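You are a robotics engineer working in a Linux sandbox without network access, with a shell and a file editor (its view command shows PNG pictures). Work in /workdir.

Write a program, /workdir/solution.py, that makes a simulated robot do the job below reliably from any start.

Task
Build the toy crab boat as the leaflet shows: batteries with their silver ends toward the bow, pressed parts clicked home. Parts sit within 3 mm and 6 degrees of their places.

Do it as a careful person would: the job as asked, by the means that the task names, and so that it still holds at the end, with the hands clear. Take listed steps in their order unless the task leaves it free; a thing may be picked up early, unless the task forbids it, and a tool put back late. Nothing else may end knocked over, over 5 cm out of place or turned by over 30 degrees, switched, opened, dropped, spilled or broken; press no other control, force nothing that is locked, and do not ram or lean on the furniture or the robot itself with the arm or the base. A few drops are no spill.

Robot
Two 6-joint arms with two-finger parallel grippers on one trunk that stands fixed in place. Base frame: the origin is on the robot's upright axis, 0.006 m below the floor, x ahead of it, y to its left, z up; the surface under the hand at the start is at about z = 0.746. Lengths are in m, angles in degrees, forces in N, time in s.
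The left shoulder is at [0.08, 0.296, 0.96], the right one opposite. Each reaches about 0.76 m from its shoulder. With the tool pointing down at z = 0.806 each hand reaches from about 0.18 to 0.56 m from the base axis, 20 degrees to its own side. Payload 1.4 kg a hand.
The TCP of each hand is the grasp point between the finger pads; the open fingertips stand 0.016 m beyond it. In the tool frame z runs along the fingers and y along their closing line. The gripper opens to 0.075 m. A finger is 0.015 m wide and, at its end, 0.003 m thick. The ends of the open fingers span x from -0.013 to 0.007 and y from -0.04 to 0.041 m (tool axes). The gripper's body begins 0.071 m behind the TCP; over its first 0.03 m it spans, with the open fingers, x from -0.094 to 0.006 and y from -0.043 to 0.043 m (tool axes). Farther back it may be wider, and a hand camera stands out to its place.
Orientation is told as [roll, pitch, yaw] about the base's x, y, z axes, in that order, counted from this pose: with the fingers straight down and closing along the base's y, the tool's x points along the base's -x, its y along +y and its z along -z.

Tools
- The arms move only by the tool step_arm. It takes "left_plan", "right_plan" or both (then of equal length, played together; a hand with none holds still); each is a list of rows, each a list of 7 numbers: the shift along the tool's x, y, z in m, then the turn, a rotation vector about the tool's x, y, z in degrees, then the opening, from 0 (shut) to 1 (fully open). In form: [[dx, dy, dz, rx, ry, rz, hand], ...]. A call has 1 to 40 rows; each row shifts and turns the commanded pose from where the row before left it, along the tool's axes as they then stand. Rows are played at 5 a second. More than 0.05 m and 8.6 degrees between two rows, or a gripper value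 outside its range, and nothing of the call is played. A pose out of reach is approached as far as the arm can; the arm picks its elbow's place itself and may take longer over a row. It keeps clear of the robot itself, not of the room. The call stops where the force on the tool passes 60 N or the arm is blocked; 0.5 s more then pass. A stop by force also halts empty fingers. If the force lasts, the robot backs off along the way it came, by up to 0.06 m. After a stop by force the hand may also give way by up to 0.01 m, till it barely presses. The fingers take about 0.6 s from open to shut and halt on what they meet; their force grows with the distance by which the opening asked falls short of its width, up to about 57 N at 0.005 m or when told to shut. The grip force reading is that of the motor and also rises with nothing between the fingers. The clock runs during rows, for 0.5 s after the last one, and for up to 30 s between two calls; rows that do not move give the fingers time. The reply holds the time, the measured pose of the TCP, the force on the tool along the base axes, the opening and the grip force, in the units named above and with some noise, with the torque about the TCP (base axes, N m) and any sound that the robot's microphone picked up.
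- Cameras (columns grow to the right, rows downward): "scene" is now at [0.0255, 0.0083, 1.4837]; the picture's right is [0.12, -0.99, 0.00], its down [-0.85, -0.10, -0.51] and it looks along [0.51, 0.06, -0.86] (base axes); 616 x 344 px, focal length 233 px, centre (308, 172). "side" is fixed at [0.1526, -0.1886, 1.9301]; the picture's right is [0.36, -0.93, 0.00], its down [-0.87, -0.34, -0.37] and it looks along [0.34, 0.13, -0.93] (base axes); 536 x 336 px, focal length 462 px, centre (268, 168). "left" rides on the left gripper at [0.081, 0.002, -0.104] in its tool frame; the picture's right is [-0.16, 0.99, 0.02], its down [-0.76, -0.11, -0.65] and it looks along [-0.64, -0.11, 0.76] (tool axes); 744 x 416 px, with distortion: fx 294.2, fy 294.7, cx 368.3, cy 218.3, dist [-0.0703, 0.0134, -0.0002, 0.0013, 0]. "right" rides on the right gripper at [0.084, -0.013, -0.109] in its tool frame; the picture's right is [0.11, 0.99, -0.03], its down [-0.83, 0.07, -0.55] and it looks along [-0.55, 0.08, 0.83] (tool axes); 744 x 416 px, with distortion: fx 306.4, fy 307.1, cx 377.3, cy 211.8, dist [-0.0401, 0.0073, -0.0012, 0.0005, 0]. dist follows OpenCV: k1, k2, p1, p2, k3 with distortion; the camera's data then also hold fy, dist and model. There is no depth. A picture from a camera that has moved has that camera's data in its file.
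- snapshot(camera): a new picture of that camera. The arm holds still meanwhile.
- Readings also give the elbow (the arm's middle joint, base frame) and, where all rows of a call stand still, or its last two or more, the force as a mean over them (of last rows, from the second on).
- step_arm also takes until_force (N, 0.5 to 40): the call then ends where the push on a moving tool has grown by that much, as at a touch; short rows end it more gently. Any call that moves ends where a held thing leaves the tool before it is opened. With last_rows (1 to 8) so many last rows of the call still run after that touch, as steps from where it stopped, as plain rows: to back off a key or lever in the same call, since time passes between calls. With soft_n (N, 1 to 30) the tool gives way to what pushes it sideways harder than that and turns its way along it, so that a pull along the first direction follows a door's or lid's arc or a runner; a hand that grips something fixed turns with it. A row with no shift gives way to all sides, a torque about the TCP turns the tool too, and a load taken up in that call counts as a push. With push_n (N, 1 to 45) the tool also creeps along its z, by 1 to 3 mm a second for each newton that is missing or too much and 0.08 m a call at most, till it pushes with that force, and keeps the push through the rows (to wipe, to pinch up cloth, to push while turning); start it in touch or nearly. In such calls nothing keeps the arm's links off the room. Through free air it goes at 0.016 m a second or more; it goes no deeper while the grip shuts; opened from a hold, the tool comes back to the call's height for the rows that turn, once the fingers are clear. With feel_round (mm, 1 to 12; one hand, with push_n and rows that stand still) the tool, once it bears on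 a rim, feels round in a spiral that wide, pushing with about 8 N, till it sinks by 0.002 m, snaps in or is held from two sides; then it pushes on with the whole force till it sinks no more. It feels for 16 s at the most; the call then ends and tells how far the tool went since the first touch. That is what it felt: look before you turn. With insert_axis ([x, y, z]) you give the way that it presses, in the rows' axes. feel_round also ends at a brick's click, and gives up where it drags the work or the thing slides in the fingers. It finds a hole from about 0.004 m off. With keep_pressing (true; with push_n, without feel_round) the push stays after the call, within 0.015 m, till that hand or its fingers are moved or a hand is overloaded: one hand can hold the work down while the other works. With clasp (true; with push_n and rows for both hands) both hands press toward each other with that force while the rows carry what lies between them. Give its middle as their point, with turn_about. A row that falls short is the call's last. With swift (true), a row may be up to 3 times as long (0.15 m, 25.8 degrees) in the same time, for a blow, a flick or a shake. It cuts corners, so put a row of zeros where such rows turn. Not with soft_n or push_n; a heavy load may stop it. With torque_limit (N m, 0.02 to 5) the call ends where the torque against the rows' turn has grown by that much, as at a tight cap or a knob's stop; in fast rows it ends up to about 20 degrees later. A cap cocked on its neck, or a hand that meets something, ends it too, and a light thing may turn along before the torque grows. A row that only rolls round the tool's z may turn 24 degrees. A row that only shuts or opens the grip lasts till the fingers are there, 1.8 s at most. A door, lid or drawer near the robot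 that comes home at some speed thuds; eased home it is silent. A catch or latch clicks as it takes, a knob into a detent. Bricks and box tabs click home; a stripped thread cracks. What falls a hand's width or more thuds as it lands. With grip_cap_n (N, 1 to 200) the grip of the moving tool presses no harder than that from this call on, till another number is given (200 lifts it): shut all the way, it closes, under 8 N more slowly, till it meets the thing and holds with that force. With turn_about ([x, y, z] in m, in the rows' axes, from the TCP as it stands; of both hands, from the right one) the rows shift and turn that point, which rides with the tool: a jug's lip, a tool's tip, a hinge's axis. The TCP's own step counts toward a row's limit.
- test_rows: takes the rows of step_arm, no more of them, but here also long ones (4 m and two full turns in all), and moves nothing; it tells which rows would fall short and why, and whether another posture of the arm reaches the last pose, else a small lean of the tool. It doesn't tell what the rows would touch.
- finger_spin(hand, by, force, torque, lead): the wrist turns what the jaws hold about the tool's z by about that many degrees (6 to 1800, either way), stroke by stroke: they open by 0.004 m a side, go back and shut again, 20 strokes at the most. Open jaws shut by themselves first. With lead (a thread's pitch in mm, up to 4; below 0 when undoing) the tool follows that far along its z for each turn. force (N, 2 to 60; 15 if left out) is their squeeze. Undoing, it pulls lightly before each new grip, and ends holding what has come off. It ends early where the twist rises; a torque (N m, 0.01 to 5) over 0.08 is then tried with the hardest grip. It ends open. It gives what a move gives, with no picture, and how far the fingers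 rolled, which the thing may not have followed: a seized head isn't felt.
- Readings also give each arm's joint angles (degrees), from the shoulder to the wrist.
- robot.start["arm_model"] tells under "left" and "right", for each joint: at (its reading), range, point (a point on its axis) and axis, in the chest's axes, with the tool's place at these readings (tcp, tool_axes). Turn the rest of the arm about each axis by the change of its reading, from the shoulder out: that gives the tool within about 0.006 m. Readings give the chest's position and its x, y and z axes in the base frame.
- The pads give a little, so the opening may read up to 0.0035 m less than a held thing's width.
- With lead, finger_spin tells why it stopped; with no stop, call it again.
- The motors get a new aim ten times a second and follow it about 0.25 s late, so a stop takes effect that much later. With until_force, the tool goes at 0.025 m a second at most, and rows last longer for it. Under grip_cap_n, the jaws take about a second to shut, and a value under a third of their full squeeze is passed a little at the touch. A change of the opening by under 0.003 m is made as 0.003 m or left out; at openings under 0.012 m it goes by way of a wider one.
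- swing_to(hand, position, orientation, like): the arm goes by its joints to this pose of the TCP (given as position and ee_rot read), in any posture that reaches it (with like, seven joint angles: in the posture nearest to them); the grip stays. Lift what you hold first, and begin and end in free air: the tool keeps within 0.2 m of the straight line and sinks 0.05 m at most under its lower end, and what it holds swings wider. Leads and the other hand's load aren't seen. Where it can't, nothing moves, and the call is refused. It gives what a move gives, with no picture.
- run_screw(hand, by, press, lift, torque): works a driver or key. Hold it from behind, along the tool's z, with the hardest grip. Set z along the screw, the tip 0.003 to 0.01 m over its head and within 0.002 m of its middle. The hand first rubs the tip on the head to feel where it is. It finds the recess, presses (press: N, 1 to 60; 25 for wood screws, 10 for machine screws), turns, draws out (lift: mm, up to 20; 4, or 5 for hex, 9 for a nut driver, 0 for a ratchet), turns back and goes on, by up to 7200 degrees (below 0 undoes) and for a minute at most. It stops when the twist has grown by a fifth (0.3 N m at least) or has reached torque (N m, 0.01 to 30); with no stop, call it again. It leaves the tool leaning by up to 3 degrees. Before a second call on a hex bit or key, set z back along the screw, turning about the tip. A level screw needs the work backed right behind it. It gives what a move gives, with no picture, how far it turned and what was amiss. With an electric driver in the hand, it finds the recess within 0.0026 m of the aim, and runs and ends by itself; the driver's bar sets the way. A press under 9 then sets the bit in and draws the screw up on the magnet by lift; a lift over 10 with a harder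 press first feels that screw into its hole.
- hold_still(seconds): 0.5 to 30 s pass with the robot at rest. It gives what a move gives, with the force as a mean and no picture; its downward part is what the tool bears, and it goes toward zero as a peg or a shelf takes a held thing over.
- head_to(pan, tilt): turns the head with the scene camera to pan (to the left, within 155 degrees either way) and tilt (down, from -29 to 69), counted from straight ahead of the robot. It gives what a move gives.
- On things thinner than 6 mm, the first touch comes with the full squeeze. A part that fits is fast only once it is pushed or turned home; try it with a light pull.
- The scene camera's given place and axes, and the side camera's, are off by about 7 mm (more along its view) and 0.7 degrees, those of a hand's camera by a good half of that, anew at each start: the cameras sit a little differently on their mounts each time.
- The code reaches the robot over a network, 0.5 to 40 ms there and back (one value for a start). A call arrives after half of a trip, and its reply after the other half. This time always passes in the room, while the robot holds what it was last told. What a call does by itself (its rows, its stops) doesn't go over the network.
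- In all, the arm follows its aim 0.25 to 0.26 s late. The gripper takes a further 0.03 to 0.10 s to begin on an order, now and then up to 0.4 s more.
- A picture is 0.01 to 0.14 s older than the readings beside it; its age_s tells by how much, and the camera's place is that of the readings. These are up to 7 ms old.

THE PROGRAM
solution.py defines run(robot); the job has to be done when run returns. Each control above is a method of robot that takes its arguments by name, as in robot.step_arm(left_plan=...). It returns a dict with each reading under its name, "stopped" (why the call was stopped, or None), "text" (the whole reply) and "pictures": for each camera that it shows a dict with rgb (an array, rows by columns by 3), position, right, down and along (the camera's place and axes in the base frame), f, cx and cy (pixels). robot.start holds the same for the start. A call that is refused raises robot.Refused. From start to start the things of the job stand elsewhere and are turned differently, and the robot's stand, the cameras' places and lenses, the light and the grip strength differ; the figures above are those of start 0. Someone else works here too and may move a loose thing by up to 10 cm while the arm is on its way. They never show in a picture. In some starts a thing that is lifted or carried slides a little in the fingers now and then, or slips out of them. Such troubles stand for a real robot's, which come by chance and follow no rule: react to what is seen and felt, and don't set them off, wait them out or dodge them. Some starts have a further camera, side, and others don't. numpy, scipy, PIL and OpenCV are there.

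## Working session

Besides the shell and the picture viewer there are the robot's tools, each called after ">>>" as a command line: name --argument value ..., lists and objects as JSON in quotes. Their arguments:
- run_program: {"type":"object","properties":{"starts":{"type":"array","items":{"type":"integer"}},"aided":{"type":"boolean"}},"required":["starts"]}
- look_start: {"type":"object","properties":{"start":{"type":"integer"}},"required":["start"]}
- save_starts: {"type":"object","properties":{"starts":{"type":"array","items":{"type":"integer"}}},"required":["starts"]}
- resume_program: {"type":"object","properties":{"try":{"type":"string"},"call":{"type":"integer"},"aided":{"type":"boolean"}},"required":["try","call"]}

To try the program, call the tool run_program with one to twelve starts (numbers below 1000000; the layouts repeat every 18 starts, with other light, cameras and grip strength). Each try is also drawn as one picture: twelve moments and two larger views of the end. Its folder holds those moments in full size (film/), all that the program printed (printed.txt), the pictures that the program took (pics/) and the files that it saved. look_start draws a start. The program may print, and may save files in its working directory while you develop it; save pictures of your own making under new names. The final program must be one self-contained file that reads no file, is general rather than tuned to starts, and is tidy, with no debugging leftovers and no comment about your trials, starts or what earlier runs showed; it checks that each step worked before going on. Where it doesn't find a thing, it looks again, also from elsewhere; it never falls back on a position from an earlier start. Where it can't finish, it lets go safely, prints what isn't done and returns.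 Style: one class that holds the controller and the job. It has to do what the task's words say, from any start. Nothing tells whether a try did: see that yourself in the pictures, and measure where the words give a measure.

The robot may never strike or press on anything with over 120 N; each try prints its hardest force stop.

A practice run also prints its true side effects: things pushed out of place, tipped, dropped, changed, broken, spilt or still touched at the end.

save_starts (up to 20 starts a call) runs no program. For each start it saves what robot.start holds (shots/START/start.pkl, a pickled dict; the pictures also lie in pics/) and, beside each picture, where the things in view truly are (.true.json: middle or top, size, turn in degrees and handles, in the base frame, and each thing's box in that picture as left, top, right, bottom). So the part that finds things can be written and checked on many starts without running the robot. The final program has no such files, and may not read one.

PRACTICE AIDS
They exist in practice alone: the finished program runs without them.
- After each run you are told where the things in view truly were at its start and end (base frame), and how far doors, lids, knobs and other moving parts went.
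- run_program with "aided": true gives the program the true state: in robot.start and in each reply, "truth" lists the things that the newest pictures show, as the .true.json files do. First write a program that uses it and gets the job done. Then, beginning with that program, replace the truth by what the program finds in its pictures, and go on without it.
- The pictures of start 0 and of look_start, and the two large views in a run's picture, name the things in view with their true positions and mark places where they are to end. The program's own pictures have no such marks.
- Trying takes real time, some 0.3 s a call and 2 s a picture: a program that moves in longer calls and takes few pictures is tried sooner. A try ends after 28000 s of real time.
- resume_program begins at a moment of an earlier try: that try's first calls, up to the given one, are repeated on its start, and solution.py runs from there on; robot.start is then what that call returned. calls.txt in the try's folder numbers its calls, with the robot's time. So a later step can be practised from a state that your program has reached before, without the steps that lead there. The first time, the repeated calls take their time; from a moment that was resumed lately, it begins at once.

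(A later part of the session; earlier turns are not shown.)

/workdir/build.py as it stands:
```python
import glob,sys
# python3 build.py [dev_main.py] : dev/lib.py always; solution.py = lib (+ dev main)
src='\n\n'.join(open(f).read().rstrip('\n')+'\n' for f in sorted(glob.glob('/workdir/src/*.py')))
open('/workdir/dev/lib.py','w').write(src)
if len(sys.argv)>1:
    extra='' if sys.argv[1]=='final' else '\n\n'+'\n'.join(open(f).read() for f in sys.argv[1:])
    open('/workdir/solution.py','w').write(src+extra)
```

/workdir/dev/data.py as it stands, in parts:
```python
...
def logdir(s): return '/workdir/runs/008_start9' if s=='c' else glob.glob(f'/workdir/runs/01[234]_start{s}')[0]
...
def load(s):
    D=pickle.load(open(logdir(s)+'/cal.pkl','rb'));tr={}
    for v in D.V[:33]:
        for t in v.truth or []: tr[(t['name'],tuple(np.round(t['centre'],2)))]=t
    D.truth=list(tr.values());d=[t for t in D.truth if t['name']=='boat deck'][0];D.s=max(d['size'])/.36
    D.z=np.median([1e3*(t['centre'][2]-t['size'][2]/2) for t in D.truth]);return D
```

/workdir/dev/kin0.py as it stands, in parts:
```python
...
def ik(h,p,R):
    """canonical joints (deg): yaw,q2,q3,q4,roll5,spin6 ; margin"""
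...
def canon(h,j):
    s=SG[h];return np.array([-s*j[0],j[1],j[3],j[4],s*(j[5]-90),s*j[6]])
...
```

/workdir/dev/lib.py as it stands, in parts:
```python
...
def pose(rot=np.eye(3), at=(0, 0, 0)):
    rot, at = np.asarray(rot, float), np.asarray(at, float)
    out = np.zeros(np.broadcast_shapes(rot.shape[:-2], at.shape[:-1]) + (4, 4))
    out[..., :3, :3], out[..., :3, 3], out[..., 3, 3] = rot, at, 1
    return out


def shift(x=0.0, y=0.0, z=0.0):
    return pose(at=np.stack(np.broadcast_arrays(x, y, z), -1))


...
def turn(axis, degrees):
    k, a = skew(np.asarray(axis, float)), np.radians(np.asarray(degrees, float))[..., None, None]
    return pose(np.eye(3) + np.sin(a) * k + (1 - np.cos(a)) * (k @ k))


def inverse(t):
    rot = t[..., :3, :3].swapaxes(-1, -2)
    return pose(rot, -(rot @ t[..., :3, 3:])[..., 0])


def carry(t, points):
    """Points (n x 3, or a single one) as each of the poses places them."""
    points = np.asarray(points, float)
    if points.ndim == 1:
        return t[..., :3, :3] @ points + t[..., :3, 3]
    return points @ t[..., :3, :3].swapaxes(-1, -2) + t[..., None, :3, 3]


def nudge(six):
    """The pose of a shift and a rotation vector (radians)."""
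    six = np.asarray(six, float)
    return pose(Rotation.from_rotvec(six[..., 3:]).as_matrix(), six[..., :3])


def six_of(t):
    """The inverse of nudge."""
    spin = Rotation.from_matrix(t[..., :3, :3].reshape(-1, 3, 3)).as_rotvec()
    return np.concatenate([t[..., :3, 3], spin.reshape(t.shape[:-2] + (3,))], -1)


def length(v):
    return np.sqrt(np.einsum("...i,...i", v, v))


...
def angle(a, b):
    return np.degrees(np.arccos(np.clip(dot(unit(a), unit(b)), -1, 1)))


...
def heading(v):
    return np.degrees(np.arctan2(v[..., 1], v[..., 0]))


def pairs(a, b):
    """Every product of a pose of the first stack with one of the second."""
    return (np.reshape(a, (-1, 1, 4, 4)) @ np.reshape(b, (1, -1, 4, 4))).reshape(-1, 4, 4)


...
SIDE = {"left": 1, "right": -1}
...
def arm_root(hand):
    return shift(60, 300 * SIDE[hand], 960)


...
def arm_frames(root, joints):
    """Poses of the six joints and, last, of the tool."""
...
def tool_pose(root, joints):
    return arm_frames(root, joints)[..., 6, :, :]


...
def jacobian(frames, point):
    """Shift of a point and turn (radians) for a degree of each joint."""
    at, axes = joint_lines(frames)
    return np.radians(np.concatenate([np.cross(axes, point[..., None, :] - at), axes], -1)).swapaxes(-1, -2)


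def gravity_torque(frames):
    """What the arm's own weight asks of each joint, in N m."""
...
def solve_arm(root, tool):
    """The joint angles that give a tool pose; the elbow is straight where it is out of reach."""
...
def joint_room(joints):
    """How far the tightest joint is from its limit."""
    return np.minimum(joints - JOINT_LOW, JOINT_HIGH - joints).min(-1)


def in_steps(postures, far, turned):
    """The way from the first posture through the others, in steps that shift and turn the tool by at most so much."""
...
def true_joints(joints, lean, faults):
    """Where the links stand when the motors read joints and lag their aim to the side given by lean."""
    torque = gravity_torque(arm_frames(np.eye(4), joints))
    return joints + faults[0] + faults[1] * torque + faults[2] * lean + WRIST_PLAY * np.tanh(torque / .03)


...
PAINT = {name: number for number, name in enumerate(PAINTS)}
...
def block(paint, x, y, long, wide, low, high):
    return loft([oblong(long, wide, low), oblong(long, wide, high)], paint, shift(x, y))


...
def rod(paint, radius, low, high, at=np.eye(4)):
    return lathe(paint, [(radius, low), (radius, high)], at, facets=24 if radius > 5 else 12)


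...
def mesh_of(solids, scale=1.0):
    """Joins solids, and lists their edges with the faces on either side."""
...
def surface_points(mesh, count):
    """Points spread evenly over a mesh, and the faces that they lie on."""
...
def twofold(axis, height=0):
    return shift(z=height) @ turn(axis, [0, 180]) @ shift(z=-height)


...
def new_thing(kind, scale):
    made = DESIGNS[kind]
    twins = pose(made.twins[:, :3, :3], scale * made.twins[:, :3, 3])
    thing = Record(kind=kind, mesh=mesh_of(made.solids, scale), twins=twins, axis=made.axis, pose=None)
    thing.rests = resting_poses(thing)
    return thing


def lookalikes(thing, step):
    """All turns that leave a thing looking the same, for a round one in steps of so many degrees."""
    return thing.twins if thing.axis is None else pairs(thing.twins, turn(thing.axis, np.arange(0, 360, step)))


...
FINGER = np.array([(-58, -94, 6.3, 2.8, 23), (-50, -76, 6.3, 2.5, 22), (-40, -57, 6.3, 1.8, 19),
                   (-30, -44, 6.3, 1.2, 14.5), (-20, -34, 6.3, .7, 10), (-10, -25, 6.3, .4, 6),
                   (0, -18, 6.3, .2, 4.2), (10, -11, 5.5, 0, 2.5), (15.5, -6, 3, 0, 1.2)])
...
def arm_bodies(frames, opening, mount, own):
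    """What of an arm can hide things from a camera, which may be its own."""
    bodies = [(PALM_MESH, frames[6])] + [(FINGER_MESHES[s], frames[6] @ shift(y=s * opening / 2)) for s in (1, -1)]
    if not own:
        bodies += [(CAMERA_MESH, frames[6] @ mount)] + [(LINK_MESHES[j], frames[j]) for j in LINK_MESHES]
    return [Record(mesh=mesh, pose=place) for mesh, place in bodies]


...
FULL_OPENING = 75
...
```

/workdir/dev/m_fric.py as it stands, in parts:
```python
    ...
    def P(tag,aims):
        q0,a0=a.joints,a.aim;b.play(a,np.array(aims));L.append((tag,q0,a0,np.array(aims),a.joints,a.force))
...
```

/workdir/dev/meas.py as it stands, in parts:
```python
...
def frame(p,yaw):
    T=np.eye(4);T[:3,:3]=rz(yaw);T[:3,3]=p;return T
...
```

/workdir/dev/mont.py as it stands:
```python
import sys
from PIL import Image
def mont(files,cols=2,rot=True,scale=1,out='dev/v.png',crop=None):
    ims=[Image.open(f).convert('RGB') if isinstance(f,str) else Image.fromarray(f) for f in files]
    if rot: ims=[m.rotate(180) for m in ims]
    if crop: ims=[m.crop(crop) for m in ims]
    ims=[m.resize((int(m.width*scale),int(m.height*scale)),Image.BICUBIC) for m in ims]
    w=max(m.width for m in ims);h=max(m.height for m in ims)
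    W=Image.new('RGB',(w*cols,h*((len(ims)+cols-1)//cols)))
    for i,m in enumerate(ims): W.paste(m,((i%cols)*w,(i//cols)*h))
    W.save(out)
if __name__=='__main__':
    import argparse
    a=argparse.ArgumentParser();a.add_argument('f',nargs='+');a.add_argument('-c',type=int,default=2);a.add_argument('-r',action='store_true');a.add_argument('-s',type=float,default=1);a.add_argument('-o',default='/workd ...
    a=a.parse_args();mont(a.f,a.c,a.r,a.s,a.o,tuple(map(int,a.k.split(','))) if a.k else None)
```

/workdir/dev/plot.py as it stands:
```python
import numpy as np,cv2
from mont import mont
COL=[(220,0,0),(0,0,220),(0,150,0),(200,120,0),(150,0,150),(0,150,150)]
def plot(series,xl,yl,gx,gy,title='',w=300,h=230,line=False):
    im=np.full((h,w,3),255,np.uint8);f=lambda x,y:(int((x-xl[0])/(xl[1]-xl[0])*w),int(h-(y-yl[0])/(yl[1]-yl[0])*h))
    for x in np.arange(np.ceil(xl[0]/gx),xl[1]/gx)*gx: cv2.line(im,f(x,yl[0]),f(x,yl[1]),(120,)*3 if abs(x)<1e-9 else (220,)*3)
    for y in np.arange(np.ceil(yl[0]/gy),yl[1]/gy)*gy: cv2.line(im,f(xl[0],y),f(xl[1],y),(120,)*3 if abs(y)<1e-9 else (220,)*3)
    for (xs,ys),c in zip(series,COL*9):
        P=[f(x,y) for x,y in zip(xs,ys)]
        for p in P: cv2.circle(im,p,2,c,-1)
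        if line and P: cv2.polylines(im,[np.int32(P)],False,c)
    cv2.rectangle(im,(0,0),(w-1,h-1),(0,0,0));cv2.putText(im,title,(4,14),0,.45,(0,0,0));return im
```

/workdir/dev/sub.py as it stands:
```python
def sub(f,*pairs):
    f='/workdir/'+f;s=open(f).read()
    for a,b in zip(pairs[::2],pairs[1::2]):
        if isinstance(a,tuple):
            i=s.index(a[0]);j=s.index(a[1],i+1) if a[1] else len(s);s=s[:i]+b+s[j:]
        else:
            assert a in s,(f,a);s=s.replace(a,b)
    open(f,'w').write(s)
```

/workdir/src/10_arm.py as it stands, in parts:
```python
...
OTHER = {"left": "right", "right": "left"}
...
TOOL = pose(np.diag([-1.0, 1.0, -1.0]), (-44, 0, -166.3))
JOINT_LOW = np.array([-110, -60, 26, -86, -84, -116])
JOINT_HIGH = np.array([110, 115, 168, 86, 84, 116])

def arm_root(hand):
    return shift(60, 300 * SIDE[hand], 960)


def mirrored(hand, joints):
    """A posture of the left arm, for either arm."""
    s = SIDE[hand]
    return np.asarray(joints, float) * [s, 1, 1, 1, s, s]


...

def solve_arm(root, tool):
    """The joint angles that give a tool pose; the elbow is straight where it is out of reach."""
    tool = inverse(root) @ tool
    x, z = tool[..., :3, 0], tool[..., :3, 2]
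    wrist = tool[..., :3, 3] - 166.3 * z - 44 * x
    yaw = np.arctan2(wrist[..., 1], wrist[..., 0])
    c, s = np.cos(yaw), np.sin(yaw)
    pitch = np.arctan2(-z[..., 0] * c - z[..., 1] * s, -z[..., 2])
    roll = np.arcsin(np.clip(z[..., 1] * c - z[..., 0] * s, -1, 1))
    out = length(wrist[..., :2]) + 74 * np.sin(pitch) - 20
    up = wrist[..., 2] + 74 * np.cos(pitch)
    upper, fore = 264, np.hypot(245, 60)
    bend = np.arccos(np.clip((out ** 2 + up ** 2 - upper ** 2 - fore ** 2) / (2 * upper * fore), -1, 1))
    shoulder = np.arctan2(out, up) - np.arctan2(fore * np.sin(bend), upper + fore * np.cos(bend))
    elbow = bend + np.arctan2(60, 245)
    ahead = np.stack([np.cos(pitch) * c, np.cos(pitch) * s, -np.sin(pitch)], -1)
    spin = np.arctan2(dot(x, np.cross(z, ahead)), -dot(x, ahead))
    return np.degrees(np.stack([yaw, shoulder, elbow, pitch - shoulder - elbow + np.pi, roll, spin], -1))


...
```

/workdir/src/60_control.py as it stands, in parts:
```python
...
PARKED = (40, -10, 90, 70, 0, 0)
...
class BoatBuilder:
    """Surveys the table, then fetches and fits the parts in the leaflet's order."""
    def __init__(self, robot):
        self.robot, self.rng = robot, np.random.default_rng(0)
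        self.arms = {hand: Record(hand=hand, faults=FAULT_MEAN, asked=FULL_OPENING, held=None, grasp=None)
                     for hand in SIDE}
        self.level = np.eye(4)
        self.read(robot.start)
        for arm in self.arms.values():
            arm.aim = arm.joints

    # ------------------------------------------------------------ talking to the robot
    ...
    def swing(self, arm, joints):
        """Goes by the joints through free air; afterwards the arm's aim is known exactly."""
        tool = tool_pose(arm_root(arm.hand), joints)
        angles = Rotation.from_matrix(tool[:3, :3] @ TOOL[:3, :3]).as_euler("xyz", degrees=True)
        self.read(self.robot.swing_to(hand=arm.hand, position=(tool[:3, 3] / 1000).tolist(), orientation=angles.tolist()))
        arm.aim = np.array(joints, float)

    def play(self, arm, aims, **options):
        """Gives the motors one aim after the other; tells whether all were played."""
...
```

```bash
cat > /tmp/a.py <<'EOF'
import sys;sys.path.insert(0,'/workdir/dev')
from data import *
R=[]
for n in list(range(18))+['c']:
    for l in pickle.load(open(logdir(n)+'/log.pkl','rb'))[:95]:
        h=l['cam']
        if h not in SIDE: continue
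        r=l['read'];q=kin0.canon(h,r[h+'_joint angles']);F=arm_frames(arm_root(h),q);J=np.degrees(jacobian(F,F[6,:3,3]))
        R.append((kin0.ik(h,*l['cmd'][h])[0]-q,J.T@np.r_[np.array(r[h+'_contact_force'])/1000,r[h+'_torque']],gravity_torque(F),np.full(6,(18 if n=='c' else n)*2+(h=='left'))))
R=np.array(R);np.set_printoptions(precision=3)
for j in range(6):
    e,t,g,n=R[:,:,j].T;m=abs(e)<3
    A=np.c_[e,g,1+0*e][m];c=np.linalg.lstsq(A,t[m],rcond=None)[0];print('J',j+1,'tau~',c,(A@c-t[m]).std().round(3),end=' ')
    m&=abs(e)>.55*np.median(abs(e));s=np.sign(e);A=np.c_[s,s*abs(g),g][m];c=np.linalg.lstsq(A,e[m],rcond=None)[0];r=e[m]-A@c;print('lead~',c,r.std().round(2),'g',g.min().round(1),g.max().round(1),'per arm',np.std([(r*s[m])[n[m]==k].mean() for k in range(36)]).round(2),np.std([r[n[m]==k].mean() for k in range(36)]).round(2))
EOF
python3 /tmp/a.py
```

```text
J 1 tau~ [-0.335  0.     0.005] 0.521 lead~ [0.368 0.    0.   ] 0.14 g 0.0 0.0 per arm 0.06 0.06
J 2 tau~ [ 0.045  0.067 -0.422] 0.398 lead~ [ 0.467  0.098 -0.02 ] 0.29 g 2.8 13.0 per arm 0.08 0.06
J 3 tau~ [-0.812  0.01   0.026] 0.554 lead~ [ 0.343  0.143 -0.031] 0.35 g 3.7 5.9 per arm 0.09 0.1
J 4 tau~ [0.392 0.104 0.03 ] 0.627 lead~ [ 0.641  0.496 -0.025] 0.3 g -0.5 1.2 per arm 0.09 0.08
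J 5 tau~ [0.035 0.188 0.002] 0.148 lead~ [ 0.655  0.886 -0.333] 0.17 g -0.3 0.3 per arm 0.07 0.03
J 6 tau~ [ 0.004  0.    -0.006] 0.129 lead~ [0.65 0.   0.  ] 0.19 g -0.0 0.0 per arm 0.06 0.08
```

```bash
cd /workdir; cat > src/50_plan.py <<'EOF'
# ---------------------------------------------------------------- keeping clear

def finger_balls():
    balls, z = [], 14.5
    while z > FINGER[0, 0]:
        aft, fore, inner, outer = (np.interp(z, FINGER[:, 0], column) for column in FINGER.T[1:])
        radius = max((outer - inner) / 2, 1.4)
        spacing = 1.2 * radius + 2.2
        balls += [(x, inner + radius, z, radius)
                  for x in np.linspace(aft + radius - 1, fore - radius + 0.5, int((fore - aft) / spacing) + 1)]
        z -= spacing
    return np.array(balls)


# Balls are rows of x, y, z and radius.
FINGER_BALLS = finger_balls()
PALM_BALLS = np.array([(x, y, -77, 20) for x in (-77, -55, -33, -11) for y in (-26, 0, 26)]
                      + [(-44, 0, z, 36) for z in (-110, -140, -170)] + [(x, 0, -122, 16) for x in (10, 30, 50, 70)])
LINK_BALLS = {2: np.array([(x, 0, 60, 44) for x in (50, 100, 150, 200, 245)] + [(0, 0, 0, 50)]),
              3: np.array([(0, 0, -40, 40), (35, 0, -74, 36), (-35, 0, -74, 36)])}
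TRUNK_MESH = mesh_of([block("robot", -40, 0, 320, 800, 700, 900), block("robot", -30, 0, 160, 160, 900, 1550),
                      *[rod("robot", 60, 900, 1020, shift(65, y)) for y in (-300, 300)]])


def obstacles_of(bodies):
    """Search trees of points on the bodies' surfaces, a fine and a coarse one."""
    fine, coarse = [], []
    for body in bodies:
        mesh, plain = body.mesh, body.mesh.paints.max() <= PAINT["robot"]
        if not hasattr(mesh, "dots"):
            mesh.dots = [surface_points(mesh, int(mesh.areas.sum() / (150 if plain else area)) + 9)[0] for area in (2.5, 30)]
        fine.append(carry(body.pose, mesh.dots[0]))
        coarse.append(carry(body.pose, mesh.dots[1]))
    return [cKDTree(np.vstack(points), balanced_tree=False) for points in (fine, coarse)]


def hand_balls(arm, opening, rough=False):
    """The hand, in the tool's frame."""
    finger = FINGER_BALLS + (0, opening / 2, 0, 0)
    if rough:
        finger = np.vstack([finger[finger[:, 3] < 5][::4] + (0, 0, 0, 1), finger[finger[:, 3] >= 5]])
    finger = np.vstack([finger, [(x, opening / 2 + 16, -66, 10) for x in (-84, -57, -31, -4)]])
    return np.vstack([finger, finger * (1, -1, 1, 1), PALM_BALLS, np.r_[carry(arm.mount, (0, 0, -14)), 30]])


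def ball_room(obstacles, poses, balls, enough):
    """For each pose, the least distance of the balls from the table and the obstacles, up to enough."""
    centres, radii = carry(poses, balls[:, :3]), balls[:, 3]
    room = np.minimum((centres[..., 2] - radii + 2 * (radii < 2)).min(-1), enough)
    for low, high in ((25, 60), (5, 25), (0, 5)):
        sized, free = (radii > low) & (radii <= high), room > 0
        if sized.any():
            far = obstacles[low > 0].query(centres[free][:, sized], distance_upper_bound=radii[sized].max() + enough)[0]
            room[free] = np.minimum(room[free], (far - radii[sized]).min(-1))
    return room


def arm_room(arm, obstacles, postures, opening, enough):
    """For each posture, the least distance of an arm and of what it holds from the obstacles, up to enough."""
    frames, balls = arm_frames(arm.root, postures), hand_balls(arm, opening, True)
    if arm.held:
        count = int(np.clip(arm.held.mesh.areas.sum() / 60, 50, 600))
        balls = np.vstack([balls, np.c_[carry(arm.grasp, surface_points(arm.held.mesh, count)[0]), np.full(count, 2)]])
    return np.min([ball_room(obstacles, frames[:, link], some, enough)
                   for link, some in {6: balls, **LINK_BALLS}.items()], 0)


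def find_way(arm, obstacles, start, goal, opening, rng):
    """Postures from start to goal between which the arm can go straight by its joints, or None."""
    ends = np.array([start, goal])
    at_ends, tips = arm_room(arm, obstacles, ends, opening, 30), tool_pose(arm.root, ends)[:, :3, 3]

    def free(one, two, wanted):
        postures = in_steps([one, two], 14, 4)
        gone = length(tool_pose(arm.root, postures)[:, None, :3, 3] - tips)
        needed = np.minimum((0.7 * at_ends - 1 + 0.2 * gone).min(1), wanted)
        return all((arm_room(arm, obstacles, postures[first::4], opening, 30) >= needed[first::4]).all()
                   for first in (2, 0, 1, 3) if first < len(postures))

    for attempt in range(300):
        wanted = max(28 - attempt / 8, 12)
        lifts = np.outer(rng.uniform(0, min(4 * attempt, 45), 2), (0, -1, 0, 0, 0, 0))
        over = ends + lifts + rng.normal(size=(2, 6)) * np.clip(attempt / 4 - 4, 0, 22)
        if attempt % 3 == 2:
            over[:, 3:] = over[rng.integers(2), 3:]
        if (joint_room(over - arm.faults[0]) >= min(0, joint_room(ends - arm.faults[0]).min())).all():
            if free(*over, wanted) and free(start, over[0], wanted) and free(over[1], goal, wanted):
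                return np.array([start, *over, goal]) if attempt else ends
    return None


def posture_cost(arm, tools):
    """How awkward tool poses are for an arm; infinite where they are out of its reach."""
    joints = solve_arm(arm.root, tools) - arm.faults[0]
    room = np.minimum(joint_room(joints), np.minimum(72 - abs(joints[..., 4]), 220 - joints[..., 2] - joints[..., 3]))
    return np.where(room > 1, 24 / (abs(room) + 3) + (joints[..., 4] / 45) ** 4, np.inf)


# ---------------------------------------------------------------- grips

def all_round(centre, width, cost=0, ways=range(0, 180, 15)):
    return [(centre, turn(Z, way)[:3, 0], width, cost) for way in ways]


# Where a part can be held: the point between the pads, the closing line, the width, and a cost.
HOLDS = {
    "ballast": [((0, 0, 11), Y, 23.6, 0), ((0, 0, 11), X, 53.6, 0), ((0, 0, 7.6), Z, 15.3, 1)],
    "motor": [((0, 0, 12), Y, 22.8, 0), ((0, 0, 17), X, 29, 6), ((0, 0, 9), Z, 17, 1)],
    "battery": [((0, 0, 0), Y, 13.6, 0), ((0, 0, 0), X, 48.4, 3)],
    "rudder": all_round((0, 0, 34), 13.4, 0, (90,)) + all_round((0, 0, 34), 13.4, 1, (45, 60, 75, 105, 120, 135))
              + [((-20, 0, 27), Y, 3.6, 3), ((-27, 0, 18), Y, 3.6, 4), ((1, 0, 30.2), Z, 23.7, 2)],
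    "deck": [((46.1, 0, 13), X, 49.4, 1), ((32, 0, 13), Y, 43.2, 3), ((-13.1, 0, 16), Y, 46.6, 0)],
    "creel": [((0, 0, 18), Y, 38.4, 0), ((0, 0, 11.5), X, 30, 4)],
    "drum": [((0, 0, 0), X, 17.4, 0)],
    "hatch": all_round((0, 0, 15), 11.6) + [((0, 0, 7), X, 34.1, 3), ((0, 0, 7), Y, 40, 3)],
    "mast": all_round((0, 0, 10), 15.8, 0) + all_round((0, 0, 32), 7.1, 1) + all_round((0, 0, 65), 6.5, 2),
    "ring": [((0, 0, 5.1), X, 35, 0)],
    "wheelhouse": [((0, 0, 33), Y, 50.2, 0), ((0, 0, 33), X, 56.2, 0.5), ((0, 0, 21), Z, 41.8, 2),
                   *[((0, y, 35), Y, 3.3, 3) for y in (-23.4, 23.4)], *[((x, 0, 35), X, 3.3, 3) for x in (-26.4, 26.4)]],
    "roof": all_round((-16.1, 0, 17.5), 11.4, 0.5) + [((0, 0, 8), Y, 55.5, 0)],
    "red light": [((0, 0, 10), X, 12.6, 0)],
    "green light": [((0, 0, 10), X, 12.6, 0)],
    "stack": [((0, 0, 25), X, 21.4, 0)],
}
PAD_X = -2
BACK_OFF = 55


def grips_of(part, scale, arm):
    """The tool poses, in a part's own frame, in which the hand can hold it."""
    body = obstacles_of([Record(mesh=part.mesh, pose=shift(z=1000))])
    depths = np.array([12, 10, 7, 2])
    hands = pairs(pairs(turn(Y, np.arange(0, 360, 7.5)), twofold(Z)), shift(-PAD_X, 0, -depths))
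    rows = []
    for centre, line, width, cost in HOLDS[part.kind]:
        down = X if line[2] else -Z
        tools = pose(np.stack([np.cross(line, down), line, down], 1), scale * np.array(centre)) @ hands
        fits = np.all([ball_room(body, shift(z=1000) @ tools, hand_balls(arm, scale * width + gap), 2) > least
                       for gap, least in ((3, 0.3), (12, 1))], 0)
        rows += [(tool, scale * width, cost + (depth / 8) ** 2, scale * np.array(centre))
                 for tool, depth in zip(tools[fits], np.resize(depths, len(tools))[fits])]
    return Record(**dict(zip(("tools", "widths", "costs", "centres"), map(np.array, zip(*rows)))))


def grip_options(arm, grips, places, rise, wanted=True):
    """The grips that an arm reaches on a part in any of the places, and can lift it by rise with."""
    upward = places[:, 2, :3] @ grips.tools[:, :3, :3]
    grip, place = np.nonzero((upward[..., 2] < 0.1) & (abs(upward[..., 1]) < 0.62) & np.reshape(wanted, (-1, 1)))
    tools = places[place] @ grips.tools[grip]
    cost = posture_cost(arm, tools) + (angle(tools[:, :3, 2], -Z) / 40) ** 2 + 12 * tools[:, 2, 1] ** 2
    good = np.isfinite(cost)
    ends = np.array([shift(z=rise) @ tools[good], tools[good] @ shift(z=-BACK_OFF)])
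    palm = hand_balls(arm, 30)[-len(PALM_BALLS) - 1:]
    good[good] = np.isfinite(posture_cost(arm, ends)).all(0) & (carry(tools[good], palm[:, :3])[..., 2] > palm[:, 3] + 3).all(1)
    return Record(grip=grip[good], place=places[place[good]], tool=tools[good], cost=cost[good], rise=rise,
                  opening=np.full(good.sum(), np.nan))


def check_option(arm, grips, options, number, obstacles, gaps):
    """Adds to an option's cost how tight it is for the hand, with the best of the gaps beside the part."""
    tool, width = options.tool[number], grips.widths[options.grip[number]]
    room = ball_room(obstacles, shift(z=np.linspace(0, options.rise, 4)) @ tool, hand_balls(arm, width), 12).min()
    best = (np.inf, 0)
    for opening in np.minimum(width + 2 * np.array(gaps), FULL_OPENING) if room > 1.2 else ():
        least = min(room, ball_room(obstacles, tool @ shift(z=[0, -8, -25, -BACK_OFF]), hand_balls(arm, opening), 12).min())
        if least > 1.2:
            best = min(best, (12 / least + 4 * gaps[0] / (opening - width), opening))
    options.cost[number] += best[0]
    options.opening[number] = best[1]


def plan_move(arm, part, start, goals, rise, obstacles, limit=np.inf):
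    """The best way for one arm to take a part from start to one of the goals, if it costs less than limit."""
    grips = part.grips
    take = grip_options(arm, grips, start @ lookalikes(part, 10), LIFT)
    leave = grip_options(arm, grips, goals, rise, np.isin(np.arange(len(grips.costs)), take.grip))
    while len(leave.grip):
        least = np.full((2, len(grips.costs)), np.inf)
        hopes = [options.cost + 3 * np.isnan(options.opening) for options in (take, leave)]
        for row, options, hope in zip(least, (take, leave), hopes):
            np.minimum.at(row, options.grip, hope)
        total = least.sum(0) + grips.costs
        grip = total.argmin()
        if not total[grip] < limit:
            break
        first, second = (np.where(options.grip == grip, hope, np.inf).argmin() for options, hope in zip((take, leave), hopes))
        if np.isnan(leave.opening[second]):
            check_option(arm, grips, leave, second, obstacles, (3.5, 2))
        elif np.isnan(take.opening[first]):
            check_option(arm, grips, take, first, obstacles, (8, 5, 3))
        else:
            return Record(arm=arm, cost=total[grip], grip=grip, take=take.tool[first], start=take.place[first],
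                          goal=leave.place[second], openings=(take.opening[first], leave.opening[second]))
    return None


def best_move(arms, part, start, goals, rise, obstacles, limit=np.inf):
    best = None
    for arm in arms:
        best = plan_move(arm, part, start, goals, rise, obstacles, best.cost if best else limit) or best
    return best


# ---------------------------------------------------------------- the leaflet's steps

def step(kind, base, at, entry):
    """A part, what it sits on and where, and how far over its seat it begins to go in."""
    return Record(kind=kind, base=base, at=np.array(at), entry=entry)


STEPS = [
    step("ballast", "hull", (58.0, 0, 25.5), 5),
    step("motor", "hull", (-122.2, 0, 25.0), 5),
    step("battery", "hull", (-66.2, 0, 36), 11.4),
    step("battery", "hull", (-6.1, 0, 36), 11.4),
    step("rudder", "hull", (-190.5, 0, 22.1), 19),
    step("deck", "hull", (0, 0, 69.4), 7.6),
    step("creel", "deck", (-96.2, 0, 4.2), 5.4),
    step("creel", "deck", (-136.3, 0, 4.2), 5.4),
    step("drum", "deck", (-13.1, 0, 19.5), 7),
    step("hatch", "deck", (-54.1, 0, 5.3), 5.7),
    step("ring", "deck", (124.2, 0, 4.2), 15),
    step("mast", "deck", (94.1, 0, 4.2), 12),
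    step("wheelhouse", "deck", (46.1, 0, 4.2), 13),
    step("roof", "wheelhouse", (0, 0, 35.3), 6.5),
    step("red light", "roof", (20.1, 18, 10.2), 8.3),
    step("green light", "roof", (20.1, -18, 10.2), 8.3),
    step("stack", "roof", (-16.1, 0, 10.2), 12),
]
LIFT = 40
EOF
python3 build.py; cat > dev/feas.py <<'EOF'
from det import *
def setup(n):
    D=load(n);R=pickle.load(open(logdir(n)+'/det.pkl','rb'));I=inverse(R.level);_,T,P=pickle.load(open(logdir(n)+'/poses.pkl','rb'))
    arms=[Record(hand=h,root=I@arm_root(h)@nudge(f[4]),faults=f,mount=D.mount[h]@nudge(f[3]),held=None) for h,f in zip(SIDE,D.faults)];th=[]
    for k,p,*_ in R.P:
        b=new_thing(k,R.s);b.pose=p;th.append(b)
        if k=='ballast': b.pose=I@[p for k,p in P if k=='ballast'][0]
    return R,arms,th,[R.leaflet,Record(kind='trunk',mesh=TRUNK_MESH,pose=I)]
if __name__=='__main__':
  for n in sys.argv[1:]:
    R,arms,th,fix=setup(n);done=[];out='';t0=time.time();tg=0
    for st in STEPS:
        b=[b for b in th if b.kind==st.kind and not any(b is d for d in done)][0];done.append(b);t=time.time();b.grips=grips_of(b,R.s,arms[0]);tg+=time.time()-t
        G=[x for x in th if x.kind==st.base][0].pose@shift(*R.s*st.at);ob=obstacles_of([x for x in th if x is not b]+fix)
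        m=best_move(arms,b,b.pose,G@lookalikes(b,10),st.entry+30,ob)
        if m: out+=' %s:%s%.0f/%.0f'%(b.kind[:3],m.arm.hand[0],m.cost,angle((m.goal@b.grips.tools[m.grip])[:3,2],-Z))
        else:
            a=best_move(arms,b,b.pose,b.pose@lookalikes(b,10),40,ob);c=best_move(arms,b,G,G@lookalikes(b,10),40,ob);out+=' %s:%s'%(b.kind[:3].upper(),'NOPICK' if not a else 'NOPLACE' if not c else 'RE')
        b.pose=G
    print(n,out,'t %.0f %.0f'%(tg,time.time()-t0),flush=True)
EOF
cd dev; (timeout 500 python3 feas.py 0 1 2 & timeout 500 python3 feas.py 9 10 11; wait)
```

```text
9  BAL:RE MOT:NOPICK bat:l14/18 BAT:NOPICK RUD:RE dec:r10/23 cre:l11/15 cre:l11/15 DRU:NOPICK hat:l11/30 rin:r25/0 MAS:RE whe:r11/22 roo:r13/30 RED:RE gre:r21/60 sta:r9/22 t 3 23
0  BAL:NOPLACE mot:l17/22 bat:l15/12 BAT:RE rud:l13/23 DEC:RE CRE:NOPICK cre:l12/15 dru:l12/24 hat:l11/22 RIN:NOPLACE mas:l17/60 WHE:NOPICK ROO:RE red:r21/67 GRE:NOPICK sta:r10/30 t 3 24
1  bal:r15/0 mot:l15/8 bat:l17/23 BAT:NOPICK rud:l12/23 dec:r9/15 cre:l11/23 cre:r14/37 dru:l12/24 hat:r12/30 RIN:NOPICK mas:l15/60 whe:r10/15 ROO:RE red:l30/90 gre:r20/75 sta:r10/37 t 3 22
10  BAL:NOPICK MOT:RE BAT:NOPICK bat:l18/25 RUD:RE DEC:RE CRE:RE CRE:RE dru:l12/30 hat:r10/14 RIN:NOPLACE mas:l12/37 WHE:RE roo:r12/30 red:r24/53 gre:l25/82 sta:r10/29 t 3 24
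2  BAL:NOPLACE mot:l15/0 bat:l14/15 BAT:RE rud:l13/8 dec:l10/30 cre:l10/15 CRE:RE DRU:NOPICK hat:l11/8 RIN:NOPLACE mas:l19/52 WHE:RE ROO:RE RED:RE GRE:RE sta:r11/45 t 3 26
11  bal:r15/0 mot:r14/0 bat:r13/7 BAT:NOPICK RUD:RE dec:r9/0 CRE:RE CRE:NOPICK DRU:NOPICK hat:r10/0 RIN:NOPLACE mas:r12/45 WHE:RE roo:r11/7 red:r21/67 gre:r22/60 sta:r9/7 t 3 35
```

```bash
cd /workdir; cat > /tmp/a.py <<'EOF'
import sys;sys.path.insert(0,'/workdir/dev')
from feas import *
from plot import COL
rng=np.random.default_rng(0);ims=[]
for n in range(18):
    R,arms,th,fix=setup(n);H=th[0].pose;out=''
    for b in th[3:]:
        c=carry(b.pose,b.mesh.middle);r=min(length((c-a.root[:3,3])[:2]) for a in arms);l=carry(inverse(H),c)/R.s
        if r>590 or (abs(l[0])<230 and l[1]>0): out+=' %s r%.0f%s'%(b.kind[:5],r,'(%.0f,%.0f)'%(l[0],l[1]) if abs(l[0])<250 else '')
    print(n,'s%.2f'%R.s,'z%.0f'%arms[0].root[2,3],'hull',H[:2,3].round(),'%.0f'%heading(H[:3,0]),out)
a=arms[0];q=rng.uniform([0,30,27,-85,-72,-115],[0,110,28,85,72,115],(400000,6));T=tool_pose(shift(z=220),q)
tip=carry(T,[-2,0,10.]);m=abs(tip[:,2]-10)<3;T,q,tip=T[m],q[m],tip[m];B=hand_balls(a,20,True);m=(carry(T,B[:,:3])[...,2]-B[:,3]*(B[:,3]>3)*1.15).min(1)>0;T,q,tip=T[m],q[m],tip[m]
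r=length(tip[:,:2]);yaw=abs((heading(T[:,:3,1])-heading(tip))%180-90);sl=abs(angle(T[:,:3,1],Z)-90)
for s in(4,15,25,38,60): print(s,[int(r[(sl<s)&(abs(yaw-y)<5)].max()) for y in range(0,91,10)])
i=r.argmax();print(q[i])
EOF
python3 /tmp/a.py
```

```text
0 s1.04 z213 hull [544. -18.] -81  roof r683 wheel r671(84,132) creel r654 green r669
1 s1.01 z217 hull [505. -79.] -88  hatch r592(178,131) batte r591(-129,95) stack r627 mast r582(-197,115)
2 s1.04 z213 hull [558.  69.] -75  wheel r652(226,73) drum r606(-133,138)
3 s1.08 z215 hull [563. -68.] -86  wheel r645(189,114) batte r638 drum r635(-178,112) mast r700(-30,130) green r666
4 s0.99 z222 hull [550. -11.] -78  wheel r652(243,107)
5 s1.07 z227 hull [ 547. -148.] -90  wheel r640(103,140) creel r674 balla r656(-99,107) batte r658 batte r660 drum r656(-191,110) green r598(247,91)
6 s0.96 z226 hull [527.   7.] -88  wheel r635(77,121) batte r585(-181,117) drum r615 mast r613
7 s1.07 z217 hull [ 558. -131.] -81  wheel r638 batte r608(-221,110) drum r597 mast r597 red l r654(248,102)
8 s0.92 z214 hull [ 525. -171.] -87  stack r620 drum r644(-233,150)
9 s1.03 z212 hull [524. -58.] -93  batte r647 drum r702 motor r721(-226,222) mast r658(-246,162)
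10 s1.06 z223 hull [521. -41.] 79  batte r675 stack r352(-165,93) motor r382(212,129)
11 s0.95 z217 hull [ 434. -319.] -105  roof r476(103,114) creel r676 batte r687 drum r749 mast r645
12 s1.00 z220 hull [ 487. -219.] -97  batte r621(-207,106) batte r644 rudde r656
13 s0.96 z228 hull [ 543. -164.] -84  roof r624(192,124) batte r625 batte r680(-168,155) ring r670 green r714
14 s1.02 z211 hull [547. -93.] -78  wheel r725 ring r613 rudde r604(-184,124)
15 s0.99 z215 hull [ 570. -106.] -81  creel r626 ring r661 stack r631 drum r654 motor r689(146,155)
16 s1.02 z225 hull [504. -98.] -85  roof r606 wheel r672 balla r578(-217,121) ring r560(174,94)
17 s1.04 z226 hull [556. -90.] -93  wheel r611(159,113) batte r681(-114,111) drum r657(-225,120)
4 [603, 579, 649, 640, 629, 493, 614, 586, 559, 542]
15 [644, 646, 654, 640, 646, 632, 642, 619, 601, 592]
25 [667, 664, 690, 669, 646, 672, 666, 642, 648, 634]
38 [667, 685, 703, 697, 710, 672, 706, 685, 686, 688]
60 [667, 685, 703, 714, 719, 735, 711, 734, 742, 741]
[ 0.   94.37 27.51 -6.64 18.4  89.7 ]
```

```bash
cd /workdir; cat > /tmp/e.py <<'EOF'
import sys;sys.path.insert(0,'/workdir/dev')
from sub import sub
sub('src/10_arm.py','def solve_arm','''def friction_lead(joints, way):
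    """How far the motors' aim has to be ahead of joints that are to slide this way (1, 0 or -1 for each)."""
    torque = gravity_torque(arm_frames(np.eye(4), joints))
    return way * (FRICTION[0] + FRICTION[1] * abs(torque)) + FRICTION[2] * torque


def solve_arm''',
'''

def arm_root''','''STIFFNESS = np.radians([80, 80, 80, 10, 10, 10])  # N m for a degree
FRICTION = np.array([[.37, .47, .34, .64, .62, .58], [0, .098, .13, .5, .8, 0], [0, -.02, -.03, 0, -.3, 0]])


def arm_root''')
sub('src/60_control.py','''        for arm in self.arms.values():
            arm.aim = arm.joints
''','''        for arm in self.arms.values():
            arm.aim, arm.extra_lead = arm.joints, np.zeros((2, 6))
''')
open('/workdir/src/60_control.py','a').write('''
    # ------------------------------------------------------------ moving

    def posture(self, arm):
        """Where the arm's links truly stand."""
        return true_joints(arm.joints, np.tanh((arm.aim - arm.joints) / 0.3), arm.faults)

    def tool(self, arm):
        return tool_pose(arm.root, self.posture(arm))

    def aims_for(self, arm, postures, ways):
        """The aims that bring the links to postures, with the joints sliding the given ways."""
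        joints = 2 * postures - true_joints(postures, 0.9 * ways, arm.faults)
        return joints + friction_lead(joints, ways)

    def glide(self, arm, postures, pace=40, **options):
        """Goes through postures at so many millimetres a row, leading each joint by its friction."""
        way = in_steps(np.vstack([self.posture(arm), postures]), pace / 8, min(pace / 5, 7) / 8)
        gone = np.arange(4, len(way) - 5, 8).tolist() + [max(len(way) - back, 0) for back in (4, 1, 1, 1)]
        way = np.vstack([self.posture(arm), way[gone]])
        ways, sliding = [], np.clip((arm.aim - arm.joints) / abs(friction_lead(arm.joints, 1)), -1, 1)
        for change in np.diff(way, axis=0):
            sliding = np.clip(sliding + change / 0.15, -1, 1)
            ways.append(sliding)
        return self.play(arm, self.aims_for(arm, way[1:], np.array(ways)), **options)

    def slide(self, arm, tool, pace=12, **options):
        """Goes straight to a tool pose."""
        start = self.tool(arm)
        tools = start @ nudge(np.linspace(0, 1, 7)[1:, None] * six_of(inverse(start) @ tool))
        postures = np.clip(solve_arm(arm.root, tools), JOINT_LOW - 2 + arm.faults[0], JOINT_HIGH + 2 + arm.faults[0])
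        return self.glide(arm, postures, pace, **options)

    def obstacles(self, arm, *without):
        """What an arm has to keep clear of."""
        bodies = [thing for thing in self.scene() if not any(thing is other for other in (arm.held, *without))]
        return obstacles_of(bodies + [self.trunk] + self.bodies_of(self.arms[OTHER[arm.hand]]))

    def bodies_of(self, arm, own=False):
        return arm_bodies(arm_frames(arm.root, self.posture(arm)), arm.opening, arm.mount, own)

    def scene(self):
        return [thing for thing in self.things if thing.pose is not None]

    def travel(self, arm, goal):
        """Goes round the obstacles to a posture; tells whether it got there."""
        way = find_way(arm, self.obstacles(arm), self.posture(arm), goal, max(arm.opening, arm.asked), self.rng)
        return way is not None and self.glide(arm, np.repeat(way[1:], 8, 0)[:-7])

    def settle(self, arm, target, offset, allowed, tries=10):
        """Steps single joints till the tool's pose times offset is at target.

        allowed weighs the miss (shift and turn along the room's axes) so that a length of one is near enough.
        Joints stick and then jump, so the set of them is moved that is likeliest to end close."""
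        least, noise = np.array([.15, .45, .25, .35, .1, .12]), np.array([.08, .2, .15, .17, .07, .09])
        for attempt in range(tries + 1):
            frames = arm_frames(arm.root, self.posture(arm))
            now = frames[6] @ offset
            miss = allowed @ np.r_[target[:3, 3] - now[:3, 3], six_of(target @ inverse(now))[3:]]
            if length(miss) < 1 + 0.06 * attempt or attempt == tries:
                return length(miss)
            effect = allowed @ jacobian(frames, now[:3, 3])
            moving = np.array(list(itertools.product((0, 1), repeat=6))[1:])
            steps = np.linalg.pinv(np.concatenate([effect * moving[:, None], np.tile(np.eye(6) / 4, (63, 1, 1))], 1))
            steps = moving * (steps[..., :len(miss)] @ miss)
            steps = np.sign(steps) * np.maximum(abs(steps), least)
            cost = length(steps @ effect.T - miss) ** 2 + moving @ (length(effect.T) * noise) ** 2 / 3 + length(steps) ** 2 / 8
            change, before = steps[cost.argmin()], arm.joints
            way, side = np.sign(change), ((change > 0).astype(int), np.arange(6))
            lead, rest = friction_lead(before, way), friction_lead(before, 0)
            kept = np.clip(arm.aim - before, *(friction_lead(before, way) for way in (-0.75, 0.75)))
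            aim = before + np.where(way, change + lead + way * arm.extra_lead[side], kept)
            self.play(arm, [before + np.where(way, (lead + rest) / 2, kept), aim, aim])
            short = way * (before + change - arm.joints)
            self.trace.append((change, aim - before - lead, arm.joints - before, length(miss), attempt))
            arm.extra_lead[side] = np.clip(arm.extra_lead[side] + 0.4 * np.clip(short, -0.4, 0.4), -0.4, 0.8)
''')
EOF
python3 /tmp/e.py; cat > dev/m_base.py <<'EOF'
import pickle,time,os,glob,sys
np.set_printoptions(precision=2,suppress=True,linewidth=200)
START=int(os.getcwd().split('start')[-1])
def quick(b):
    "world from the stored survey of this start"
    d=glob.glob(f'/workdir/runs/01[234]_start{START}')[0];D=pickle.load(open(d+'/cal.pkl','rb'));R=pickle.load(open(d+'/det.pkl','rb'));I=inverse(R.level)
    b.level,b.scale,b.top,b.things,b.trunk,b.trace=R.level,R.s,R.top,[R.leaflet],Record(mesh=TRUNK_MESH,pose=I),[]
    for (h,a),f in zip(b.arms.items(),D.faults): a.root,a.faults,a.mount=I@arm_root(h)@nudge(f[4]),f,D.mount[h]@nudge(f[3]);b.swing(a,mirrored(h,PARKED));a.asked=0
    for k,p,*_ in R.P: t=new_thing(k,R.s);t.pose=p;b.things.append(t)
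EOF
cat > dev/m_touch.py <<'EOF'
def run(robot):
    b=BoatBuilder(robot);quick(b);a=b.arms['right'];rng=b.rng;ob=b.obstacles(a);out=open('log.txt','w');P=lambda *x:print(*x,file=out,flush=True)
    def spot(tilt,az,op):
        R=turn(Y,tilt)@turn(Z,az)@pose(TOOL[:3,:3]);B=hand_balls(a,op);h=(carry(R,B[:,:3])[:,2]-B[:,3]);n=4000
        T=shift(rng.uniform(480,740,n),rng.uniform(-600,-380,n),8-h.min())@turn(Z,rng.uniform(0,360,n))@R;c=posture_cost(a,T)+posture_cost(a,shift(z=-40)@T)
        for i in np.argsort(c)[:200]:
            if np.isfinite(c[i]) and (ob[1].query(carry(shift(z=-20)@T[i],B[:,:3]))[0]-B[:,3]).min()>25: return T[i],B[h.argmin()]
        return None,None
    def low(op):
        B=hand_balls(a,op);return (carry(b.tool(a),B[:,:3])[:,2]-B[:,3]).min()
    for tilt,az,op in[(10,0,0),(30,0,0),(30,180,0),(50,0,0),(60,0,0),(60,40,0),(60,-40,0),(72,90,0),(72,-90,0),(60,90,50),(72,70,0),(72,-70,0),(60,125,0),(50,160,0),(60,180,0),(50,200,0)]:
        T,ball=spot(tilt,az,op)
        if T is None: P(tilt,az,'none');continue
        a.asked=op
        if not b.travel(a,solve_arm(a.root,shift(z=25)@T)): P('no way');continue
        b.slide(a,T);z=[low(op)]
        for k in range(1,7):
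            q=solve_arm(a.root,shift(z=-9*k)@T);b.play(a,[b.aims_for(a,q,np.sign(a.aim-a.joints))]*2);z.append(low(op))
            if z[-2]-z[-1]<2: break
        P(tilt,az,op,'ball',ball,'down',-b.tool(a)[2,:3],'low',np.array(z),'tcp z %.1f'%b.tool(a)[2,3],a.force)
        b.slide(a,shift(z=30)@T)
    for tilt,az in[(25,180),(30,90)]:
        T,_=spot(tilt,az,0);a.asked=0;b.travel(a,solve_arm(a.root,shift(z=45)@T))
        for k in range(12):
            G=shift(*rng.uniform(-8,8,2),15)@T;b.slide(a,shift(z=30)@G);b.slide(a,G);e=b.tool(a)[:3,3]-G[:3,3];n=len(b.trace)
            m=b.settle(a,G,np.eye(4),np.diag([1/.8,1/.8,1/1.2,30,30,30]));P('settle',e,len(b.trace)-n,'%.1f'%m,b.tool(a)[:3,3]-G[:3,3])
        b.slide(a,shift(z=-14)@T);q0=a.joints;F=arm_frames(a.root,b.posture(a));tip=carry(F[6],(0,0,16));J=np.degrees(jacobian(F,tip))[2]/1000;P('q',q0,'J',J)
        for f in(0,3,6,10,15,20,30,20,10,0):
            aim=q0-f*J/STIFFNESS;b.play(a,np.vstack([np.linspace(a.aim,aim,5)[1:],[aim]*3]));P(f,'lead',aim-a.joints,'dq',a.joints-q0,a.force,carry(b.tool(a),(0,0,16))-tip,b.reply['stopped'])
        b.slide(a,shift(z=40)@T)
    pickle.dump(b.trace,open('trace.pkl','wb'))
EOF
python3 build.py dev/m_base.py dev/m_touch.py
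```

```text
(no output)
```

>>> run_program --starts '[10]' --aided true

```text
start 10: the program ran to its end; ended at 381 s after 217 calls; force stops 0; side effects: none; picture: runs/018_start10/film.png
truly, at the start (base frame, m): ballast bar middle [0.564, 0.084, 0.745], turned 178.0 degrees; toy creel middle [0.493, 0.27, 0.75], turned -150.0 degrees; toy creel middle [0.577, 0.396, 0.75], turned -159.0 degrees; fish hatch middle [0.305, -0.567, 0.747], turned -171.0 degrees; winch drum middle [0.482, 0.389, 0.748], turned -41.0 degrees; wheelhouse middle [0.227, -0.449, 0.759], turned -45.0 degrees; smoke stack middle [0.391, -0.206, 0.755], turned -10.0 degrees; boat mast middle [0.588, 0.22, 0.816], turned -4.0 degrees; life ring middle [0.247, -0.367, 0.742], turned 95.0 degrees; boat rudder middle [0.503, 0.203, 0.759], turned -54.0 degrees; battery middle [0.64, 0.342, 0.749], turned 107.0 degrees; battery middle [0.743, 0.233, 0.744], turned 62.0 degrees; boat motor middle [0.439, 0.193, 0.746], turned 1.0 degrees; boat deck middle [0.318, -0.054, 0.749], turned -104.0 degrees; cabin roof middle [0.352, -0.418, 0.749], turned 120.0 degrees; red side light middle [0.45, -0.51, 0.743], turned -158.0 degrees
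truly, at the end (base frame, m): ballast bar middle [0.564, 0.084, 0.745], turned 178.0 degrees; toy creel middle [0.493, 0.27, 0.75], turned -150.0 degrees; toy creel middle [0.577, 0.396, 0.75], turned -159.0 degrees; fish hatch middle [0.305, -0.567, 0.747], turned -171.0 degrees; winch drum middle [0.482, 0.389, 0.748], turned -41.0 degrees; wheelhouse middle [0.227, -0.449, 0.759], turned -45.0 degrees; smoke stack middle [0.391, -0.206, 0.755], turned -10.0 degrees; boat mast middle [0.588, 0.22, 0.816], turned -4.0 degrees; life ring middle [0.247, -0.367, 0.742], turned 95.0 degrees; boat rudder middle [0.503, 0.203, 0.759], turned -54.0 degrees; battery middle [0.64, 0.342, 0.749], turned 107.0 degrees; battery middle [0.743, 0.233, 0.744], turned 62.0 degrees; boat motor middle [0.439, 0.193, 0.746], turned 1.0 degrees; boat deck middle [0.318, -0.054, 0.749], turned -104.0 degrees; cabin roof middle [0.352, -0.418, 0.749], turned 120.0 degrees; red side light middle [0.45, -0.51, 0.743], turned -158.0 degrees
```

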